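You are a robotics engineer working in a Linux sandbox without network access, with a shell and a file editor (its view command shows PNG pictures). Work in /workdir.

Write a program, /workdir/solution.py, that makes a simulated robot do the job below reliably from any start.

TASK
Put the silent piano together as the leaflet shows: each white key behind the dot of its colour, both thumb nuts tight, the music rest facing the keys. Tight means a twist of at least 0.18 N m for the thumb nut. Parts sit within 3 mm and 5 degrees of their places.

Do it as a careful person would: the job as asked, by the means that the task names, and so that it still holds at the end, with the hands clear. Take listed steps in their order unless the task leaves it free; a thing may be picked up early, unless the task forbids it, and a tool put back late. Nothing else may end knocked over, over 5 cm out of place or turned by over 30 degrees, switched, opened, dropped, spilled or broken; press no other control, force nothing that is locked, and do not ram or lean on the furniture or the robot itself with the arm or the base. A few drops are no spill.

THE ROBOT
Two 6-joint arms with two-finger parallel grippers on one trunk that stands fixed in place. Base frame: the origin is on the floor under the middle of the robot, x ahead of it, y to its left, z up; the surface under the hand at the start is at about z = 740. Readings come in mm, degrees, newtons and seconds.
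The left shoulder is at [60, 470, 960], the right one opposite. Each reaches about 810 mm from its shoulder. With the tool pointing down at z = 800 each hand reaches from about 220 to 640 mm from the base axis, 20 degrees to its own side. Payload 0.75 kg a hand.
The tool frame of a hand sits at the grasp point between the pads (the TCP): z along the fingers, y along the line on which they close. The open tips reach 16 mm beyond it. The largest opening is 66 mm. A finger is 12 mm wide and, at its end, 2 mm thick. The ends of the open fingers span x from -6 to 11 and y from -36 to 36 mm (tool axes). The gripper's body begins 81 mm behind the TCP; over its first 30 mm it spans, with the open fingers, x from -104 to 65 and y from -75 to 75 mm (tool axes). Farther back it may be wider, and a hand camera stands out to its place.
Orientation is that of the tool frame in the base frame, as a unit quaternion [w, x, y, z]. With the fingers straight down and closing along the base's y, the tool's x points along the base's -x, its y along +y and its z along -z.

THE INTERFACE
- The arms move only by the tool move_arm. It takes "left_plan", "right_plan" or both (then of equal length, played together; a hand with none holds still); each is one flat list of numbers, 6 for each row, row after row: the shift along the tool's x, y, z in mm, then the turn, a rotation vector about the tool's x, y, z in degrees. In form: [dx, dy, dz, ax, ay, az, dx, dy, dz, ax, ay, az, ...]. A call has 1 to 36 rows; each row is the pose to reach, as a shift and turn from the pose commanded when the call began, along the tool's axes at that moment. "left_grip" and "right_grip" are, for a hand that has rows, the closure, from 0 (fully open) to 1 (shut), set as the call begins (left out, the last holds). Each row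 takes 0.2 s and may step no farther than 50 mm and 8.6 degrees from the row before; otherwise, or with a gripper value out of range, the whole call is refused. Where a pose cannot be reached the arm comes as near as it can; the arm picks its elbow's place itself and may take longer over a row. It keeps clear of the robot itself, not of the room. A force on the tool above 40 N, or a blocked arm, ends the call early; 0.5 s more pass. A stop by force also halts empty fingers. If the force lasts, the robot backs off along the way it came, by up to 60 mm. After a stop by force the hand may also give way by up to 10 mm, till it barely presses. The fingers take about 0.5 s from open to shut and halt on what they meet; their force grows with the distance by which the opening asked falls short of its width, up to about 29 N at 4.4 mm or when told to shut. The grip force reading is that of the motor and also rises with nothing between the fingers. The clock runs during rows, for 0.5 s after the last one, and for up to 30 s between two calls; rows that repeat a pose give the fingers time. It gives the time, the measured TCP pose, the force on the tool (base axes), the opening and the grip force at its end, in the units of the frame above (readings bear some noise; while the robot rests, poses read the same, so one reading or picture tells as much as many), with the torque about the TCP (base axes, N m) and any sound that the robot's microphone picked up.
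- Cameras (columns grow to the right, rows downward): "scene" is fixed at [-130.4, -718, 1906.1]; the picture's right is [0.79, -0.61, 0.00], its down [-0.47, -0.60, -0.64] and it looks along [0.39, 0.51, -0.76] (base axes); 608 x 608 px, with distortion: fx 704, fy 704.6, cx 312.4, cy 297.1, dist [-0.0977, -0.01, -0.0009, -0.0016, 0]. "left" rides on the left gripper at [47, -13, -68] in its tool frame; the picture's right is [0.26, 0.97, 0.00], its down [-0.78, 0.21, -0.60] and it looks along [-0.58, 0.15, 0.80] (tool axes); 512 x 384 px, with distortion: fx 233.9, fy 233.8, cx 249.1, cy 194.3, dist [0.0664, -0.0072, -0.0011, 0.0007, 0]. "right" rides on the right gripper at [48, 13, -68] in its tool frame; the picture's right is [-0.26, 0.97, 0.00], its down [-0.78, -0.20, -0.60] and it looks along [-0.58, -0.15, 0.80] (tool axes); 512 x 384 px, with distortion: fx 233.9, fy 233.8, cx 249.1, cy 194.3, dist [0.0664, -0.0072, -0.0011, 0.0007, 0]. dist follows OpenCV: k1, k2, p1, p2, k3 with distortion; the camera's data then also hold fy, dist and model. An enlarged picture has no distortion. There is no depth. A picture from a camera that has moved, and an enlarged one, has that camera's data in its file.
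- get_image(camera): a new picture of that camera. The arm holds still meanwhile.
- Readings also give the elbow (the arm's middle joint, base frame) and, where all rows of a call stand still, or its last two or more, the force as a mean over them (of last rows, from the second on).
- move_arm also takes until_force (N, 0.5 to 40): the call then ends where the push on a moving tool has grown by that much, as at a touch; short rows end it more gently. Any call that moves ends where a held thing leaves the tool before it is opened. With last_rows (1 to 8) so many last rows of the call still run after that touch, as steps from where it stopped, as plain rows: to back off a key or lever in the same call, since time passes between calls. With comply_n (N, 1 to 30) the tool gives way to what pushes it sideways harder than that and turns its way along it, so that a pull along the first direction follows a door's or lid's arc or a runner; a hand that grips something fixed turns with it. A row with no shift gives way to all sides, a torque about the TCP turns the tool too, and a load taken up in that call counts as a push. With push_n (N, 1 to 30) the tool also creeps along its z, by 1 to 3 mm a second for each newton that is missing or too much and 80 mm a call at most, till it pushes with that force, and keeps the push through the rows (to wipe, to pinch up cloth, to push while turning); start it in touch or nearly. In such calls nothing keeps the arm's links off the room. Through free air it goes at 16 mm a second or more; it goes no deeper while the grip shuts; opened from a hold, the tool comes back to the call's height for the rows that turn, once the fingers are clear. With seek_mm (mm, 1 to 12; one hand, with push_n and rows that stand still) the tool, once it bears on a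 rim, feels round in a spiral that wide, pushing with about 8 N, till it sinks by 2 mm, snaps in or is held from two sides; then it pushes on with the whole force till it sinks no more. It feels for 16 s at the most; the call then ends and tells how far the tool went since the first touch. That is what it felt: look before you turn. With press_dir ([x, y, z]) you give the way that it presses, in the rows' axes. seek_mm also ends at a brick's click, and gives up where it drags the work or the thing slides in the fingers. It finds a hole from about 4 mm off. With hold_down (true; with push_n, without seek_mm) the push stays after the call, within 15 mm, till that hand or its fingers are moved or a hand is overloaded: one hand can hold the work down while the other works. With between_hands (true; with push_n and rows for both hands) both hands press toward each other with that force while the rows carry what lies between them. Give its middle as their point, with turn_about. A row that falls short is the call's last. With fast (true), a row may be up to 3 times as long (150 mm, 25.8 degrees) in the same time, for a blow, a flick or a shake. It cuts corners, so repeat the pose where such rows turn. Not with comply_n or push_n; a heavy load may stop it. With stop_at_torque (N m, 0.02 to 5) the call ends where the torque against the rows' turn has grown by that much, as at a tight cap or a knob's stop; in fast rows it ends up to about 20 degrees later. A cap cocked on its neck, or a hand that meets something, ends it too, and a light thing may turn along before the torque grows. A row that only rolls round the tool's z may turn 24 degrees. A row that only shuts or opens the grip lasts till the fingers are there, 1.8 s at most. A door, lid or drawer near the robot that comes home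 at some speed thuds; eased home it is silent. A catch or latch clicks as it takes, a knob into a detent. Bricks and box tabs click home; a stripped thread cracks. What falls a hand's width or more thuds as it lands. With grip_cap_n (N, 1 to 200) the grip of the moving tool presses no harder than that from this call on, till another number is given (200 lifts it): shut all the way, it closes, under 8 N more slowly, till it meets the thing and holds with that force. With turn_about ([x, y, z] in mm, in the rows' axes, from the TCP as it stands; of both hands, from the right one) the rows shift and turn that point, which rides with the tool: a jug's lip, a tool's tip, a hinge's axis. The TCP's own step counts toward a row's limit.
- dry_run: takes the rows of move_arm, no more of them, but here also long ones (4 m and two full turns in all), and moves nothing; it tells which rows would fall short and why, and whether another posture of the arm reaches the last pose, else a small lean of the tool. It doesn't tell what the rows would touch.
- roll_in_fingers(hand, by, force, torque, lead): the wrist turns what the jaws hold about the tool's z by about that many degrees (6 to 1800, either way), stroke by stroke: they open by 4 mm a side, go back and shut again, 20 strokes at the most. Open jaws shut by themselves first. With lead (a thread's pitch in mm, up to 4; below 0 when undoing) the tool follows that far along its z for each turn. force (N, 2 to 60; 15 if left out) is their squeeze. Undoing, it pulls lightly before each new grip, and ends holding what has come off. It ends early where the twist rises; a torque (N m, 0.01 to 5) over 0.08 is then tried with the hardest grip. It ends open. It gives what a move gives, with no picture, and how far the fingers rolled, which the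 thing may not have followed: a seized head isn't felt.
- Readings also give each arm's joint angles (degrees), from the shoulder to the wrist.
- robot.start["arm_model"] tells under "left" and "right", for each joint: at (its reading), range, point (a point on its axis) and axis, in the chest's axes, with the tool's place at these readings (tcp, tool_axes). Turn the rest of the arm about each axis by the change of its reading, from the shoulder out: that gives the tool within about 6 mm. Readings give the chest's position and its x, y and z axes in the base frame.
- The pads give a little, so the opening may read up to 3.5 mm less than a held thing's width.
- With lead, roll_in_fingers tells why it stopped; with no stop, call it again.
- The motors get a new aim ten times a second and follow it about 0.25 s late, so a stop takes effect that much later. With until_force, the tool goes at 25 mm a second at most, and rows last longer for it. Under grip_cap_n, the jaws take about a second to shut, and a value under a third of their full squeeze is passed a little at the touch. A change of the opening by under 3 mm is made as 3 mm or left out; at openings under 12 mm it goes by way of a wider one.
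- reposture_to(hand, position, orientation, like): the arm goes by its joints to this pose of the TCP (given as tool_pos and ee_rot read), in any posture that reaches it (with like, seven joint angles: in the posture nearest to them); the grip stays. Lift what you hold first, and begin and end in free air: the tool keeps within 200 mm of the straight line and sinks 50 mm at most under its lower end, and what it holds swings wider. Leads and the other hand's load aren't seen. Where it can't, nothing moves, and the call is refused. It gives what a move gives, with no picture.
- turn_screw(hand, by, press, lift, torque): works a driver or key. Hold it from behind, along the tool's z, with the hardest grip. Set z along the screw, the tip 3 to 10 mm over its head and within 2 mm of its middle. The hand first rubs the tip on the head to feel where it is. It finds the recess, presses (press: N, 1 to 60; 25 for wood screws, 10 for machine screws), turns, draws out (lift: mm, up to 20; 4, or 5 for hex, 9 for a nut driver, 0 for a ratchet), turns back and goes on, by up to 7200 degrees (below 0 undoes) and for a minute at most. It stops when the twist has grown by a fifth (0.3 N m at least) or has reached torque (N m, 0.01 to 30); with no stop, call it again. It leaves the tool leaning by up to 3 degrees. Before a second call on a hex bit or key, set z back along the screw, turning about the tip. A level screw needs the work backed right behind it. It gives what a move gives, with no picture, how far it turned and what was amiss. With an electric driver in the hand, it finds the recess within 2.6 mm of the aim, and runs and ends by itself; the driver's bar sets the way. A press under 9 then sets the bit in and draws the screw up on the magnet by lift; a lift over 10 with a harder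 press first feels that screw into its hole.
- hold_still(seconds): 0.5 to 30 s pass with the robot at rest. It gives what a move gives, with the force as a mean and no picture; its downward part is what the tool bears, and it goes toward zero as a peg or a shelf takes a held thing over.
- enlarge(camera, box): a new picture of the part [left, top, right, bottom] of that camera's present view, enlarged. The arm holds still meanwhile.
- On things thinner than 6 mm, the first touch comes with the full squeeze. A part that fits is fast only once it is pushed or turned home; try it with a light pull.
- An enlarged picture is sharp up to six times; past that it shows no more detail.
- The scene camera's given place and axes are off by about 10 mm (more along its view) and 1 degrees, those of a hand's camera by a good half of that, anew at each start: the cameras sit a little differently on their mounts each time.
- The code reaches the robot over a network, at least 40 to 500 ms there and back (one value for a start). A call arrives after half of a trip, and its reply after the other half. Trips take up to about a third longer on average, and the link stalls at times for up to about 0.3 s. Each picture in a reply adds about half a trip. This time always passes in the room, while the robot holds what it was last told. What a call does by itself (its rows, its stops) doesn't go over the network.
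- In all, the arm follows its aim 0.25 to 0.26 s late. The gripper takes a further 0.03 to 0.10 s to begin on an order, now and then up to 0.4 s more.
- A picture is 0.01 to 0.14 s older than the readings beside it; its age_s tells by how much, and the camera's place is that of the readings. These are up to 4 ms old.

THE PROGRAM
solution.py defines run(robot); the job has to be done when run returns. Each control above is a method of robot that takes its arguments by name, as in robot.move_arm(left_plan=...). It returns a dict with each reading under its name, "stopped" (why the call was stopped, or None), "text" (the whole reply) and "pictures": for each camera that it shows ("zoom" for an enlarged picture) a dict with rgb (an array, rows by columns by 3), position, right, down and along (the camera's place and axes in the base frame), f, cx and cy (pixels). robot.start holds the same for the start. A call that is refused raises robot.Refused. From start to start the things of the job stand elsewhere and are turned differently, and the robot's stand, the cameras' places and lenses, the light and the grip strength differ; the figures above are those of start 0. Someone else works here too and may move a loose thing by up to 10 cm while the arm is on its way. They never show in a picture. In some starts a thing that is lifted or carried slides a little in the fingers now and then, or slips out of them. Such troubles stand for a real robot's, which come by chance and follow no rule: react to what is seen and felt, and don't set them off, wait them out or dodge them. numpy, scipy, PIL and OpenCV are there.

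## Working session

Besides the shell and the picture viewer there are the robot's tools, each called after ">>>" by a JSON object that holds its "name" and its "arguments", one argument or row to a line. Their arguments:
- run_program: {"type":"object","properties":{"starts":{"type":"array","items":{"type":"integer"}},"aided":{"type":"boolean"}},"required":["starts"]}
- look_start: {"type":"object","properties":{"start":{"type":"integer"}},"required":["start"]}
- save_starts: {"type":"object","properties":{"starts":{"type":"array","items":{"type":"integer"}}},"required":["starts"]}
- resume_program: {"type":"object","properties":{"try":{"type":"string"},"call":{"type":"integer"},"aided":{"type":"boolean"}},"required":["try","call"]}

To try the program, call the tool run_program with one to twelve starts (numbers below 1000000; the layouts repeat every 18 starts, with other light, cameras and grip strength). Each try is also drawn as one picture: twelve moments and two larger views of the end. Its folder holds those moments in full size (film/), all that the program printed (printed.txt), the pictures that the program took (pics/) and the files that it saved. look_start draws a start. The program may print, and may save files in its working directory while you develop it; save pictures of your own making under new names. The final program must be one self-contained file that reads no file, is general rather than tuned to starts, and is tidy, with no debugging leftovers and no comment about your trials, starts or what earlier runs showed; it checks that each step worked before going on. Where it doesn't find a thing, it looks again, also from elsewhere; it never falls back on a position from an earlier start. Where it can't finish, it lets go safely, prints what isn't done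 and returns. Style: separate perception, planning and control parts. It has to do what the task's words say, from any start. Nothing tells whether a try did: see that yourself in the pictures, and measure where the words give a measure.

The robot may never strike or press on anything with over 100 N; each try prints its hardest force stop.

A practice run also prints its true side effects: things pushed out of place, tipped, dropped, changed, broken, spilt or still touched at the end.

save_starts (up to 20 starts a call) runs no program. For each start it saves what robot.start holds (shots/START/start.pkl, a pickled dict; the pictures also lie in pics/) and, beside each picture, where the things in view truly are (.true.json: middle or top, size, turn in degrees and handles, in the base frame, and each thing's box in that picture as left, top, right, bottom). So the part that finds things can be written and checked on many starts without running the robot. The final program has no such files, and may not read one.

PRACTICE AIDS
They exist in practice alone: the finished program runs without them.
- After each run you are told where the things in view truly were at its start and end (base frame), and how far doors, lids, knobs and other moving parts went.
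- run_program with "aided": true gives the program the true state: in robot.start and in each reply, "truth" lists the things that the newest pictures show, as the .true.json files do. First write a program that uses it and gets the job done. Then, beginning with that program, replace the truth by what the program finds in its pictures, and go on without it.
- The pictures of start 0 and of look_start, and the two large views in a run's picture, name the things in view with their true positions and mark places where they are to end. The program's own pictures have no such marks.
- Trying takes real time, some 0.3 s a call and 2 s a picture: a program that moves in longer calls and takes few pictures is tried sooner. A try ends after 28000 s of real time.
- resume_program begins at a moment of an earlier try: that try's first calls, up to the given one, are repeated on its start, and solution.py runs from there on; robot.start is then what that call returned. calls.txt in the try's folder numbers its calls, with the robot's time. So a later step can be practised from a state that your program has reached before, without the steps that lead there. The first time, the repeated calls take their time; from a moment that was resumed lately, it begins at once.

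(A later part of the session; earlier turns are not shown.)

```bash
cd /workdir; ls; wc -l src/*.py solution.py; cat build.sh; cat tmp/ed.py
```

```text
__pycache__
build.sh
cache
dev
pics
runs
shots
solution.py
src
start0
tmp
   220 src/a_geometry.py
   364 src/b_parts.py
   375 src/c_fit.py
   496 src/d_scene.py
   162 src/e_plan.py
   331 src/f_moves.py
   189 src/g_arm.py
   125 src/h_job.py
   564 src/i_job.py
  2826 solution.py
  5652 total
#!/bin/sh
# ./build.sh [experiment]  -> solution.py
cd /workdir; cat src/*.py > solution.py
if [ -n "$1" ]; then cat dev/trace.py dev/$1.py >> solution.py; fi
python3 -m py_compile solution.py
def sub(f,a,b,n=1):
    s=open(f).read(); assert s.count(a)>=1,(f,a); open(f,'w').write(s.replace(a,b) if n==0 else s.replace(a,b,n))
def span(f,a,b,new):
    s=open(f).read(); i=s.index(a); j=len(s) if b is None else s.index(b,i+1); open(f,'w').write(s[:i]+new+s[j:])
```

```bash
cd /workdir; cat src/e_plan.py
```

```text
# ======================================================================
# Planning: clearances, routes and views
# ======================================================================

def underside(shape):
    """Points all over a shape's bounding box, leaving out its inside."""
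    axes = [np.linspace(low, high, int((high - low) / 12) + 2) for low, high in zip(shape.low, shape.high)]
    points = grid(*axes)
    return points[np.isclose(np.abs(points - shape.middle), shape.extent).sum(1) >= 2]


class Relief:
    """The heights of everything on the table, to check clearances against."""

    ORIGIN, SIZE = np.array([100.0, -850.0]), (900, 1700)
    ARM_FOOT = ((125, 25.0), (80, 250.0))
    TRUNK_FRONT, TRUNK_HEIGHT = 178, 92.0

    def __init__(self, scene, without=(), reserved=()):
        self.table = scene.table
        heights = np.zeros(self.SIZE, np.float32)
        bodies = [(part.shape, T) for part, T in scene.obstacles() if part not in without]
        tops = [apply(T, solid.corners()) for shape, T in [*bodies, *reserved] for solid in shape.solids]
        for corners in sorted(tops, key=lambda corners: corners[:, 2].max()):
            outline = cv2.convexHull(np.round(8 * (corners[:, 1::-1] - self.ORIGIN[::-1])).astype(np.int32))
            cv2.fillConvexPoly(heights, outline, float(corners[:, 2].max() - TABLE_Z), shift=3)
        for chain in scene.chains.values():
            for radius, height in self.ARM_FOOT:
                cv2.circle(heights, np.round(chain.shoulder[1::-1] - self.ORIGIN[::-1]).astype(int).tolist(), radius, height, -1)
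        trunk = heights[:self.TRUNK_FRONT - int(self.ORIGIN[0])]
        trunk[:] = np.maximum(trunk, self.TRUNK_HEIGHT)
        if self.table is not None:
            heights = np.maximum(heights, cv2.resize(self.table.heights, self.SIZE[::-1]))
        self.near = cv2.dilate(heights, np.ones((5, 5), np.uint8))
        self.wide = cv2.dilate(heights, np.ones((15, 15), np.uint8))

    def cells(self, points):
        cells = np.clip(points[..., :2] - self.ORIGIN + 0.5, 0, np.array(self.SIZE) - 1).astype(int)
        return cells[..., 0], cells[..., 1]

    def draped(self, shape, near):
        """Batches of poses, around `near`, of a shape that rests on other things like a rod along its x."""
        places = grid(*[np.arange(-135.0, 136, 3)] * 2)
        places = places[np.linalg.norm(places, axis=1) < 136] + near[:2, 3]
        rear, front = (np.linspace(0, end, 10)[1:] for end in (shape.low[0], shape.high[0]))
        for yaw in np.radians(yaw_of(near) + np.arange(-75, 76, 3)):
            along, across = np.array([[np.cos(yaw), np.sin(yaw), 0], [-np.sin(yaw), np.cos(yaw), 0]])
            behind, ahead = (self.wide[self.cells(places[:, None] + side[:, None] * along[:2])] for side in (rear, front))
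            slopes = (ahead[:, None] - behind[..., None]) / (front - rear[:, None])
            heights = (behind[..., None] - slopes * rear[:, None]).reshape(len(places), -1)
            rows = np.nonzero((heights.max(1) > 1) & (heights.max(1) < 90))[0]
            chords = heights[rows].argmax(1)
            x = unit(along + slopes.reshape(len(places), -1)[rows, chords, None] * UP)
            yield pose(np.c_[places[rows], TABLE_Z + heights[rows, chords]], np.stack([x, across + 0 * x, np.cross(x, across)], -1))

    def room(self, poses, points, wide=True):
        """For each pose, how far the lowest of the points stays above what is under it."""
        world = points @ np.swapaxes(poses[..., :3, :3], -1, -2) + poses[..., None, :3, 3]
        return (world[..., 2] - TABLE_Z - (self.wide if wide else self.near)[self.cells(world)]).min(-1)

    def hand_room(self, tools, opening):
        """Height to spare under a hand that works close to things."""
        ends, others = hand_points(round(opening))
        return np.minimum(self.room(tools, ends, wide=False), self.room(tools, others) - 5)


def straight(chain, start, goal, step=8.0):
    """Joint angles along the straight way between two tool poses."""
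    distance, angle = gap(start, goal)
    count = int(max(distance / step, angle / 3)) + 1
    return chain.joints(np.stack([between(start, goal, k / count) for k in range(1, count + 1)]))


def swings(chain, start, goal):
    """Ways between two postures: first one that turns about the vertical, then the joints' own."""
    count = int(np.abs((goal - start) * (2, 2, 2, 1, 1, 1)).max() / 4) + 2
    fractions = np.linspace(0, 1, count + 1)[1:]
    A, B = chain.tool(start), chain.tool(goal)
    by_joints = goal[0] - start[0] - goal[5] + start[5]
    heading = by_joints + wrap(yaw_of(B @ turn("z", 90)) - yaw_of(A @ turn("z", 90)) - by_joints)
    wrists = [(T @ shift(z=-chain.HAND))[:3, 3] for T in (A, B)]
    ends = [pose(rotation=T[:3, :3]) for T in (A, turn("z", -heading) @ B)]
    yield chain.joints(np.stack([pose(wrists[0] + f * (wrists[1] - wrists[0])) @ turn("z", f * heading)
                                 @ between(*ends, f) @ shift(z=chain.HAND) for f in fractions]))
    yield start + fractions[:, None] * (goal - start)


def route(chain, relief, start, goal, opening, load=None):
    """A free way from one posture to another: up, across as low as will do, and down.

    `load` is the held part, which has to stay over the table. Returns the joint angles, or None.
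    """
    points = np.concatenate(hand_points(round(opening)))
    if load is not None:
        points = np.concatenate([points, apply(load.in_hand, underside(load.shape))])
    ends = [chain.tool(start), chain.tool(goal)]

    def across(a, b):
        for way in swings(chain, a, b):
            if chain.slack(way).min() > -2 and np.abs(np.diff(way, axis=0)).max() < 30:
                tools = np.stack([chain.tool(q) for q in way])
                if relief.room(tools, points).min() > 12 and (load is None or over_table(tools)):
                    return way

    def over_table(tools):
        inland = relief.table.from_edge((tools @ load.in_hand @ np.r_[load.shape.middle, 1])[:, :3])
        return inland.min() >= min(inland[0], inland[-1], 50) - 8

    lifts = [max(0.0, 18 - relief.room(T, points)) for T in ends]
    levels = [T[2, 3] + min(lift, 90.0) for T, lift in zip(ends, lifts)]
    for extra in (0, 15, 35, 60, 90, 130):
        tops = [chain.hoisted(T, max(level, min(levels) + extra) - T[2, 3]) for T, level in zip(ends, levels)]
        up, down = straight(chain, ends[0], tops[0]), straight(chain, tops[1], ends[1])
        a, b = up[-1], chain.joints(tops[1])
        if min(chain.slack(np.vstack([up, down, b]))) < -2:
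            break
        stops = [[]] if extra < 60 else [[]] + [[q] for q in detours(chain, a, b)]
        for stop in stops:
            legs = [across(*leg) for leg in zip([a] + stop, stop + [b])]
            if all(leg is not None for leg in legs):
                return np.vstack([up, *legs, down])
    return None


def detours(chain, start, goal):
    """Postures beside the way between two others."""
    middles = (chain.tool(q) for q in ((start + goal) / 2, 0.8 * start + 0.2 * goal, 0.2 * start + 0.8 * goal))
    postures = [chain.joints(shift(x, 0, z) @ middle) for middle in middles
                for x, z in ((-60, 0), (60, 0), (-130, 20), (0, 80), (-100, 100))]
    return [q for q in postures if chain.slack(q) > 0]


class Views:
    """A stock of postures, high over the near half of the table, from which a hand can look."""

    def __init__(self, chain, side):
        rng = np.random.default_rng(0)
        draws = rng.uniform((220, -60, 890, -180, -10, -25), (440, 640, 1080, 180, 50, 25), (4000, 6))
        tools = np.stack([pointing((x, side * y, z), *angles) for x, y, z, *angles in draws])
        postures = chain.joints(tools)
        usable = (chain.slack(postures) > 6) & (postures[:, 2] > 28) & (np.abs(postures[:, 3]) < 70)
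        self.chain, self.postures, self.tools = chain, postures[usable], tools[usable]

    def sight(self, lens, points, farthest):
        """Which points each posture would show, through the lens of an earlier picture."""
        shown = []
        for cameras in np.array_split(self.tools @ self.chain.camera_in_tool(), 20):
            offsets = points - cameras[:, None, :3, 3]
            distances = np.linalg.norm(offsets, axis=2)
            shown.append(lens.shows(lens.project(offsets @ cameras[:, :3, :3]), 12)
                         & (distances < farthest) & (-offsets[..., 2] > 0.66 * distances))
        return np.concatenate(shown)

    def travel(self, q):
        return np.abs((self.postures - q) * (2, 2, 2, 1, 1, 1)).max(1)

    def worth(self, lens, points, interest, q):
        """How much of interest each posture would show, for the way there from `q`."""
        far, near = (self.sight(lens, points, farthest) @ np.float32(interest) for farthest in (480, 340))
        return (far + 0.4 * near) / (1 + self.travel(q) / 1500)
```

```bash
cd /workdir; cat src/i_job.py
```

```text
# ======================================================================
# Control: turning a thumb nut
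# ======================================================================

class Screwing:
    """Turns a nut down its stud, stroke by stroke. The hand swings about the stud, so it may lean to reach it."""

    TWIST, TIGHT, PLENTY = 0.28, 0.25, 0.33
    PITCH, THREAD_START, STUD_END = 1.0, 6.5, 8.0
    HOP, NEARLY_DOWN = 7.0, 1.5

    def __init__(self, scene, arm, nut, seat):
        self.scene, self.arm, self.nut, self.seat = scene, arm, nut, seat
        self.hold = turn("z", yaw_of(arm.tool() @ inverse(nut.grasp.hold))) @ nut.grasp.hold
        self.firm_hold = self.hold if nut.grasp.tilt else self.hold @ shift(x=-3.0)
        self.home = apply(scene.bed.pose @ seat.pose, (0, 0, 0))
        low, high = stroke_range(arm.chain, Relief(scene), pose(self.home), self.hold)
        self.stroke = np.clip((high - low) // 30 * 30, 30, 300)
        self.end = min(low + (high - low - self.stroke) / 2, max(low, -LEAST_STROKE))
        self.height, self.correction, self.pull = self.THREAD_START, np.zeros(3), np.zeros(3)
        self.idle_torques = None

    def grip_point(self):
        return (self.arm.tool() @ inverse(self.hold))[:3, 3]

    def angle(self):
        return self.end - 30 + (yaw_of(self.arm.tool() @ inverse(self.hold)) - self.end + 30) % 360

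    def tool_at(self, point, angle):
        return pose(point) @ turn("z", angle) @ self.hold

    def swing(self, centre, by, move, fast, **options):
        """Swing the hand about the upright through `centre`; it shifts by `move` early on."""
        start = pose(-centre) @ self.arm.goal()
        fractions = np.linspace(0, 1, int(abs(by) / (24 if fast else 8)) + 2)[1:]
        self.arm.sweep([pose(centre + move * min(3 * f, 1)) @ turn("z", f * by) @ start for f in fractions], fast=fast, **options)

    def centre(self):
        return (self.arm.goal() @ inverse(self.hold))[:3, 3]

    def twist(self, centre, by, move=np.zeros(3), fast=False):
        """Turn the nut clockwise; tells whether its twist stopped the hand."""
        try:
            self.swing(centre, by, move + UP * self.PITCH * by / 360, fast, stop_at_torque=self.TWIST)
        except Stopped:
            return True
        return False

    def held_at(self):
        """Where the nut in the fingers is seen to be, from its seat, in the base's axes."""
        picture = self.arm.picture()
        self.scene.measure_hold(picture, self.nut)
        self.scene.follow_bed(picture)
        return (self.nut.pose - self.scene.bed.pose @ self.seat.pose)[:3, 3]

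    def comes_off(self):
        """Try with a light pull whether the nut is still free of the thread; if it isn't, the hand goes back down."""
        down = self.arm.goal()
        self.arm.rise(14.0, 3.0)
        if self.held_at()[2] > self.STUD_END + 3.5:
            return True
        self.arm.slide(down, 3.0)
        return False

    def start(self):
        """Set the held nut, which hovers over the stud, on the thread and give it a first stroke."""
        arm, nut = self.arm, self.nut
        height = self.seat.offsets(self.scene.bed.pose, arm.tool() @ nut.in_hand)[0, 2]
        nut.holder, nut.stud = None, self.seat
        arm.slide(raised(arm.goal(), self.THREAD_START - 2.5 - height), 2.0)
        for rubs in range(3):
            at = self.held_at()
            if at[2] + max(np.hypot(*at[:2]) - 1.0, 0) < self.STUD_END - 0.7 + 0.4 * rubs:
                break
            if rubs < 2:
                arm.rub(shift(*np.clip(-at[:2], -3, 3)) @ arm.goal())
            elif self.comes_off():
                nut.holder, nut.stud = arm.hand, None
                raise Trouble("the thumb nut didn't go on its stud")
        self.twist((arm.goal() @ nut.in_hand)[:3, 3], self.end)

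    def sight(self):
        """Correct the nut's height on the stud by a picture; tells whether that showed it."""
        height = self.scene.height_on_stud(self.arm.picture(), self.nut, self.height)
        if height is not None:
            self.height = max((self.height + height) / 2, 0.0)
        return height is not None

    def nut_point(self):
        return apply(self.scene.bed.pose @ self.seat.pose, self.height * UP)

    def hover(self):
        """The posture from which the work can be taken up again."""
        return self.arm.chain.joints(self.tool_at(self.nut_point() + HOVER * UP, self.end + self.stroke))

    def regrip(self):
        """Swing back with open fingers and bring them around the nut anew, learning how far the arm lands off."""
        arm, start = self.arm, self.end + self.stroke
        arm.grip(NUT_CLEAR)
        astray = np.linalg.norm((self.grip_point() - self.nut_point())[:2]) > 6
        if astray:
            arm.rise(20.0)
            self.sight()
        if start - self.angle() > 5:
            self.swing(self.grip_point(), start - self.angle(), self.HOP * UP, fast=self.nut.grasp.tilt == 0)
        for height, allowed in ((20.0 if astray else self.HOP, 2.0), (20.0, 2.5), (20.0, 3.5)):
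            point = self.nut_point()
            arm.ease(self.tool_at(point + self.correction, start), height)
            miss = self.grip_point() - point
            self.correction = np.clip(self.correction - 0.5 * miss, -4, 4) if miss[2] < arm.BLOCKED else self.correction / 2
            self.sight()
            if np.abs(self.grip_point() - self.nut_point()).max() < allowed:
                return
        raise Trouble("the fingers didn't get around the thumb nut")

    def squeeze(self):
        self.arm.grip(0.0)
        if abs(self.arm.opening - NUT_SIZE + 1) > 2.5:
            raise Trouble("the fingers didn't close on the thumb nut")

    def turn_on(self):
        """One stroke, steered so that it doesn't drag the bed. Tells whether the nut's twist stopped it.

        A nut that is nearly down is taken in the middle of the pads, so that its twist can't prise it out of them.
        """
        self.hold = self.firm_hold if self.height < self.NEARLY_DOWN else self.hold
        self.regrip()
        self.squeeze()
        before, angle = self.grip_point(), self.angle()
        far_to_go = self.nut.grasp.tilt == 0 and self.height > self.NEARLY_DOWN + self.PITCH * self.stroke / 360
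        stopped = self.twist(self.centre(), -self.stroke, self.pull, far_to_go)
        dragged, lead = self.grip_point() - before, self.PITCH * (angle - self.angle()) / 360
        if not stopped:
            homeward = np.clip((self.home - self.nut_point()) * (0.2, 0.2, 0), -1, 1)
            self.pull = np.clip(self.pull + 0.5 * (homeward - lead * UP - dragged), -3, 3)
            self.scene.bed.pose = shift(*dragged[:2] / 2) @ self.scene.bed.pose
        self.height = max(self.height - lead, 0.0)
        return stopped

    def feel(self):
        """Yields the torque about the upright after each of a few small steps."""
        centre = self.centre()
        for _ in range(int(min(self.stroke, 42) // 6)):
            with suppress(Stopped):
                self.swing(centre, -6, np.zeros(3), fast=False)
            yield self.arm.moment[2]

    def twist_taken(self):
        """The twist that the nut takes: what small steps need with it, beyond what they need with open fingers."""
        if self.idle_torques is None:
            self.regrip()
            self.idle_torques = list(self.feel())
        self.regrip()
        self.squeeze()
        most = 0.0
        for torque, idle in zip(self.feel(), self.idle_torques):
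            most = max(most, torque - idle)
            if most > self.PLENTY:
                break
        return most

    def tighten(self):
        """Go on until the nut is down and takes the wanted twist, or has had the fingers slip round it for two turns.

        Returns the twist that it was last felt to take.
        """
        unchecked = slipped = 0
        for _ in range(int(4200 / self.stroke)):
            stopped = self.turn_on()
            unchecked += self.stroke * (self.height < 0.8)
            if self.height < self.NEARLY_DOWN and (stopped or unchecked >= 240):
                slipped += max(unchecked, 120) * (self.height < 0.5)
                twist, unchecked = self.twist_taken(), 0
                if twist > self.TIGHT or slipped > 900:
                    return twist
        raise Trouble("the thumb nut doesn't get tight")


# ======================================================================
# Control: handling the parts
# ======================================================================

class Job(Rig):
    """Fits the parts one after the other, checking each move by sight."""

    CAPTURE = {"white": 1.1, "black": 1.0, "rail": 1.2, "nut": 0.8, "rest": 1.1}
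    SEATED = 2.5
    MOST_BED_MOVES = 7

    def __init__(self, robot):
        super().__init__(robot)
        self.screwing = self.home = None
        self.bed_moves = Counter()

    def survey(self):
        super().survey()
        self.home = level(self.scene.bed.pose)

    def close_on(self, arm, part, grasp):
        """Bring the open fingers beside a part and shut them on it."""
        tool, outward, correction = grasp.tool(part.pose), part.pose[:3, :3] @ grasp.outward, np.zeros(3)
        for height, allowed in ((25.0, 2.2), (14.0, 2.8), (14.0, 4.5)):
            arm.ease(pose(correction) @ tool, height, outward)
            miss = (arm.tool() - tool)[:3, 3]
            if np.linalg.norm(miss) < allowed and abs(miss @ outward) < 3.3:
                break
            correction -= np.clip(0.4 * miss, -1.5, 1.5)
        else:
            raise Trouble(f"the fingers didn't get beside the {part.name}")
        arm.grip(0.0)
        if not -4.5 < arm.opening - grasp.width < 2.5:
            if arm.opening < 1.0 and part.loose():
                part.lose()
            arm.grip(grasp.opening)
            raise Trouble(f"the fingers didn't close on the {part.name}")
        across_pads = to_vector(inverse(arm.tool()) @ tool) * (1, 0, 1, 0, 1, 0)
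        part.holder, part.grasp, part.in_hand, part.misses = arm.hand, grasp, from_vector(across_pads) @ inverse(grasp.hold), 0
        part.failures[arm.hand, grasp] -= 1

    def fetch(self, pick):
        """Take a part from where it lies and see how it sits in the fingers."""
        scene, part, grasp, arm = self.scene, pick.part, pick.grasp, self.arms[pick.hand]
        planned = part.pose
        part.failures[arm.hand, grasp] += 1
        self.travel(arm, arm.chain.joints(grasp.tool(planned, HOVER)), grasp.opening)
        picture = arm.picture()
        scene.confirm(picture, part)
        if max(gap(planned, part.pose)) > 6 or scene.watch(picture, but=part):
            part.failures[arm.hand, grasp] -= 0.8
            raise Trouble(f"the {part.name} or its neighbour has moved")
        part.last_pose = part.pose
        self.close_on(arm, part, grasp)
        arm.rise(16.0 if part.flat() else HOVER)
        scene.measure_hold(arm.picture(), part)

    def hand_over(self, part):
        """Pass a part that is held by a side or its bottom to the other hand, a step toward turning it upright."""
        scene, giver, held = self.scene, self.arms[part.holder], part.grasp
        plan = Planner(scene).exchange(part, Hold(giver.hand, held, inverse(part.in_hand), 0.0))
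        if plan.pose is None or part.misses >= TRIES_PER_HOLD:
            part.misses += 1
            return self.set_down(part, part.last_pose)
        taker, grasp = self.arms[plan.hand], plan.grasp
        part.misses += 1
        part.failures[taker.hand, grasp] += 1
        self.travel(giver, giver.chain.joints(plan.pose @ inverse(part.in_hand)))
        scene.measure_hold(giver.picture(), part)
        way_out = pose(STANDOFF * part.pose[:3, :3] @ held.outward) @ giver.goal()
        self.go(taker, taker.chain.joints(grasp.tool(part.pose, STANDOFF)), grasp.opening + 14)
        try:
            taker.slide(grasp.tool(part.pose, HOVER + 10))
            scene.sight_offered(taker.picture(), part)
            self.close_on(taker, part, grasp)
        except Trouble:
            taker.grip(grasp.opening + 14)
            taker.slide(grasp.tool(part.pose, STANDOFF))
            raise
        giver.grip(held.opening + 10)
        giver.slide(way_out)
        self.park(giver)
        scene.measure_hold(taker.picture(), part)

    def let_go(self, arm, part):
        part.pose, part.holder = arm.tool() @ part.in_hand, None
        arm.grip(part.grasp.release)
        arm.rise(HOVER)

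    def set_down(self, part, spot):
        """Lay the held part on the table. If it doesn't come to lie flat there, look what is in the way."""
        scene, arm = self.scene, self.arms[part.holder]
        part.failures[arm.hand, part.grasp] += part.misses
        part.relays += 1
        self.travel(arm, arm.chain.joints(raised(spot, 14.0) @ inverse(part.in_hand)))
        arm.slide(raised(spot, -1.0) @ inverse(part.in_hand), 4.0)
        self.let_go(arm, part)
        part.pose = level(part.pose) if stands_flat(spot) else part.pose
        with suppress(Trouble):
            scene.confirm(arm.picture(), part)
        if part.pose is None or (stands_flat(spot) and not part.flat()):
            scene.bad_spots.append(apply(spot, part.shape.middle))
            for picture in self.views_of(part.shape.padded(60, 40), spot, 1):
                scene.review(picture)
            raise Trouble(f"the {part.name} doesn't lie as it was put down")

    def sight_on_bed(self, arm, part):
        picture = arm.picture()
        self.scene.measure_hold(picture, part)
        self.scene.follow_bed(picture)

    def align(self, arm, part, seat):
        """Bring a part's holes just above their pins."""
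        bed, tolerance, correction = self.scene.bed, self.CAPTURE[part.kind], np.zeros(3)

        def miss():
            offsets = seat.offsets(bed.pose, arm.tool() @ part.in_hand)
            return max(np.linalg.norm(offsets[:, :2], axis=1).max(), np.abs(offsets[:, 2] - seat.depth - 4).max() / 3)

        for attempt in range(3):
            for again in range(4):
                tool = raised(seat.nearest(bed.pose, arm.tool() @ part.in_hand), seat.depth + 4) @ inverse(part.in_hand)
                arm.ease(pose(correction) @ tool, 20.0 if part.kind == "black" else 12.0)
                if miss() < tolerance * (1 + 0.1 * again):
                    break
                correction += 0.25 * np.clip((tool - arm.tool())[:3, 3], -2, 2)
            self.sight_on_bed(arm, part)
            if miss() < tolerance * (1.3 + 0.3 * attempt):
                return
        raise Trouble(f"the {part.name} doesn't come over its pins")

    def lower(self, arm, part, delivery):
        """Take a part down over its pins. If it lands on them, rub it about lightly until the holes find them."""
        scene, seat = self.scene, delivery.seat
        bottom = raised(arm.goal(), delivery.lift - seat.depth - 4)
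        for rubs in range(3):
            arm.slide(bottom, 3.5)
            scene.measure_hold(arm.picture(), part)
            offsets = seat.offsets(scene.bed.pose, part.pose)
            aside = np.abs(offsets[:, :2]).max()
            if offsets[:, 2].max() + np.ptp(offsets[:, 2]) < seat.depth - 3.5 and aside < 5:
                return
            if aside > 3.5 or rubs == 2:
                raise Trouble(f"the {part.name} didn't go over its pins")
            goal = seat.nearest(scene.bed.pose, part.pose)
            bottom = pose(-0.5 * goal[:3, :2] @ offsets[:, :2].mean(0)) @ raised(goal, delivery.lift) @ inverse(part.in_hand)
            arm.slide(raised(bottom, seat.depth - 6 - delivery.lift), 3.5)
            arm.rub(arm.goal())

    def insert(self, part, delivery):
        """Lower the held part over its pins and leave it there."""
        scene, seat, arm = self.scene, delivery.seat, self.arms[part.holder]
        part.misses += 1
        self.travel(arm, arm.chain.joints(raised(delivery.pose, seat.depth + 18) @ inverse(part.in_hand)))
        self.sight_on_bed(arm, part)
        self.align(arm, part, seat)
        if part.kind == "nut":
            self.screwing = Screwing(scene, arm, part, seat)
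            self.screwing.start()
            return self.finish_nut()
        self.lower(arm, part, delivery)
        self.let_go(arm, part)
        self.settle(arm, part, seat)

    def height_in_seat(self, arm, part, seat):
        """How high a part stands on its pins, seen from where the hand is or else from farther off."""
        height = self.scene.above_seat(arm.picture(), part, seat)
        for picture in self.views_of(part.shape, part.pose, 2) if height is None else ():
            height = self.scene.above_seat(picture, part, seat)
            if height is not None:
                break
        if height is None or height > seat.depth - 3:
            raise Trouble(f"the {part.name} isn't on its pins")
        return height

    def settle(self, arm, part, seat):
        """See that a part has sunk to its seat, and press it home with shut fingers if it hasn't."""
        for presses in range(3):
            height = self.height_in_seat(arm, part, seat)
            if height < self.SEATED + presses:
                return self.scene.join(part, seat)
            tool = seat.nearest(self.scene.bed.pose, part.pose) @ part.touch(part.grasp)
            self.travel(arm, arm.chain.joints(raised(tool, height + 18)))
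            arm.grip(0.0)
            arm.ease(tool, height + 8)
            arm.rise(25.0, **arm.closure(part.grasp.opening))
        raise Trouble(f"the {part.name} doesn't sink to its seat")

    def finish_nut(self):
        arm, nut = self.screwing.arm, self.screwing.nut
        twist = self.screwing.tighten()
        print(f"A thumb nut takes {twist:.2f} N m" + ("." if twist > Screwing.TIGHT else "; it may not be tight."))
        arm.grip(NUT_CLEAR)
        arm.rise(HOVER)
        self.scene.join(nut, nut.stud)

    def resume_nut(self):
        """Go back to a nut that was left on its stud, if it is still there."""
        scene, screwing, nut = self.scene, self.screwing, self.screwing.nut
        self.travel(screwing.arm, screwing.hover(), NUT_CLEAR)
        if not screwing.sight() and screwing.height > screwing.THREAD_START - 1:
            nut.stud = None
            nut.lose()
            raise Trouble("the thumb nut has come off its stud")
        self.finish_nut()

    def drag(self, part):
        """Pull a part out of a tight place with the shut fingertips on its top."""
        hand, tool, move = Planner(self.scene).drag(part)
        arm = self.arms[hand]
        part.relays += 1
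        self.travel(arm, arm.chain.joints(raised(tool, 20.0)))
        arm.grip(0.0)
        arm.ease(raised(tool, -3.0), 15.0)
        arm.slide(pose(move) @ arm.goal(), 5.0)
        arm.rise(HOVER)
        part.pose = pose(move) @ part.pose
        part.lose()
        self.search(most=6)

    def tow(self, arm, goal):
        """Slide the gripped bed toward a goal, in legs that are short until it follows. Tells whether it got there."""
        bed = self.scene.bed
        hold, opening, stride = inverse(level(bed.pose)) @ arm.tool(), arm.opening, 12.0
        for _ in range(24):
            start = bed.pose = level(arm.tool() @ inverse(hold))
            way, twist = (goal - start)[:3, 3], np.clip(wrap(yaw_of(goal) - yaw_of(start)), -2, 2)
            if np.linalg.norm(way) < 7:
                return True
            if abs(arm.opening - opening) > 2.5 or gap(arm.tool(), arm.chain.tool(arm.q + arm.give))[0] > 60:
                break
            grip = (start @ hold)[:3, 3]
            arm.haul(pose(grip + min(stride, np.linalg.norm(way)) * unit(way) + UP) @ turn("z", twist) @ pose(-grip) @ start @ hold)
            stride = np.clip(3 * np.linalg.norm(arm.tool()[:2, 3] - grip[:2]) - 8, 12, 60)
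        return False

    def slide_bed(self, slide):
        """Take hold of the seated rail and slide the bed over the table with it."""
        scene, arm, grasp = self.scene, self.arms[slide.hand], slide.grasp
        bed, rail = scene.bed, scene.rail
        rail.failures[arm.hand, grasp] += 2
        self.travel(arm, arm.chain.joints(grasp.tool(bed.pose @ rail.seat.pose, HOVER)), grasp.opening)
        scene.follow_bed(arm.picture())
        rail.pose = bed.pose @ rail.seat.pose
        self.close_on(arm, rail, grasp)
        rail.holder, in_hand = None, inverse(arm.tool()) @ bed.pose
        try:
            rail.failures[arm.hand, grasp] -= self.tow(arm, slide.goal)
        finally:
            arm.relax()
            bed.pose, bed.misses = level(arm.tool() @ in_hand), 0
            arm.grip(grasp.opening)
            arm.rise(HOVER)
        scene.follow_bed(arm.picture())

    def bed_move(self, parts):
        """What is to be done first about the bed's place: it comes near for the nuts, and goes back before the rest."""
        kind = parts[0].kind
        if kind not in ("nut", "rest") or self.bed_moves[kind] >= self.MOST_BED_MOVES:
            return None
        planner = SlidePlanner(self.scene)
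        plan = planner.toward_hands(parts) if kind == "nut" else planner.homeward(self.home)
        self.bed_moves[kind] += plan is not None
        return plan

    def check_on_pins(self, part, seat, way):
        """Look from close by at a part that has dropped onto its pins, and see it home."""
        arm, part.grasp = self.arms[way.hand], way.grasp
        part.misses += TRIES_PER_HOLD
        self.travel(arm, arm.chain.joints(way.grasp.tool(part.pose, HOVER)), way.grasp.release)
        self.settle(arm, part, seat)

    def take_up(self, parts):
        """With empty hands: see to a fallen part or a half-turned nut, else fetch the next part."""
        scene, planner = self.scene, Planner(self.scene)
        strays = [part for part in scene.parts if part.loose() and not part.flat()]
        for stray in strays:
            seat = stray in parts and stray.kind != "nut" and stray.misses <= TRIES_PER_HOLD and scene.pinned_seat(stray)
            if seat and (way := planner.inspection(stray)).cost < np.inf:
                return self.check_on_pins(stray, seat, way)
            pick = planner.rescue(stray)
            if pick.hand:
                return self.fetch(pick)
        ready = [part for part in parts if part.loose() and part.flat()]
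        on_bed = [stray for stray in strays if scene.bed.covers(apply(stray.pose, stray.shape.points)).any()]
        if any(part.stud for part in parts):
            return self.resume_nut()
        if on_bed or not ready:
            return self.drag((on_bed or [stray for stray in strays if stray in parts])[0])
        plan = self.bed_move(ready) or planner.next_pick(ready)
        if isinstance(plan, Slide):
            return self.slide_bed(plan)
        self.fetch(plan)
        if plan.spot is not None:
            self.set_down(plan.part, plan.spot)

    def deliver(self, part, due):
        """Get rid of the held part: to the other hand, to the table or, if that is `due`, to its seat."""
        if part.grasp.quarter_turns:
            return self.hand_over(part)
        delivery = Planner(self.scene).delivery(part, due)
        if delivery.seat is None:
            self.set_down(part, delivery.pose)
        else:
            self.insert(part, delivery)

    def step(self, parts):
        """One move toward seating one of the parts."""
        scene = self.scene
        for wanted in ([scene.bed], parts):
            if all(part.pose is None for part in wanted):
                self.search()
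            if all(part.pose is None for part in wanted):
                raise Trouble(f"the {wanted[0].name} is not to be seen")
        if scene.held() is None:
            self.take_up(parts)
        while scene.held() is not None:
            self.deliver(scene.held(), scene.held() in parts)

    def recover(self):
        """Get clear of the work after a setback, and look for what it has made go missing."""
        scene, part = self.scene, self.scene.held()
        if part is not None:
            arm = self.arms[part.holder]
            arm.grip(0.0)
            if abs(arm.opening - part.grasp.width + 1) > 3.5:
                part.pose = arm.tool() @ part.in_hand
                part.lose()
        elif self.screwing and self.screwing.nut.stud:
            self.screwing.arm.grip(NUT_CLEAR)
        relief = Relief(scene)
        for arm in self.arms.values():
            if relief.room(arm.tool(), hand_points(round(arm.opening))[0]) < HOVER:
                arm.rise(30.0)
        if scene.held() is None:
            self.search(most=6)

    def unseated(self, kind):
        return [part for part in self.scene.parts if part.kind == kind and part.seat is None]

    def fit_all(self, kind):
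        """Seat all parts of a kind, retrying after setbacks."""
        setbacks = 0
        for _ in range(20 + 6 * len(self.unseated(kind))):
            try:
                self.step(self.unseated(kind))
                setbacks = 0
            except Trouble as trouble:
                print(f"Setback: {trouble}.")
                setbacks += 1
                if setbacks > 8:
                    raise
                with suppress(Trouble):
                    self.recover()
            if not self.unseated(kind):
                return
        raise Trouble(f"the {self.unseated(kind)[0].name} doesn't get to its place")

    def withdraw(self):
        """Put down whatever is still held and take the hands clear."""
        with suppress(Trouble):
            self.recover()
        for _ in range(3):
            if self.scene.held() is not None:
                with suppress(Trouble):
                    self.scene.bed.pose = self.scene.bed.last_pose if self.scene.bed.pose is None else self.scene.bed.pose
                    self.deliver(self.scene.held(), due=False)
        for arm in sorted(self.arms.values(), key=lambda arm: abs(arm.tool()[1, 3])):
            with suppress(Trouble):
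                self.park(arm)


def run(robot):
    job = Job(robot)
    try:
        job.survey()
        for kind in STEPS:
            job.fit_all(kind)
    except (Trouble, ArithmeticError, LookupError, ValueError) as trouble:
        left = Counter(part.name for kind in STEPS for part in job.unseated(kind))
        print(f"Stopped: {trouble}. Not fitted: {', '.join(f'{count} x {name}' for name, count in left.items())}.")
    else:
        print("The piano is put together.")
    job.withdraw()
```

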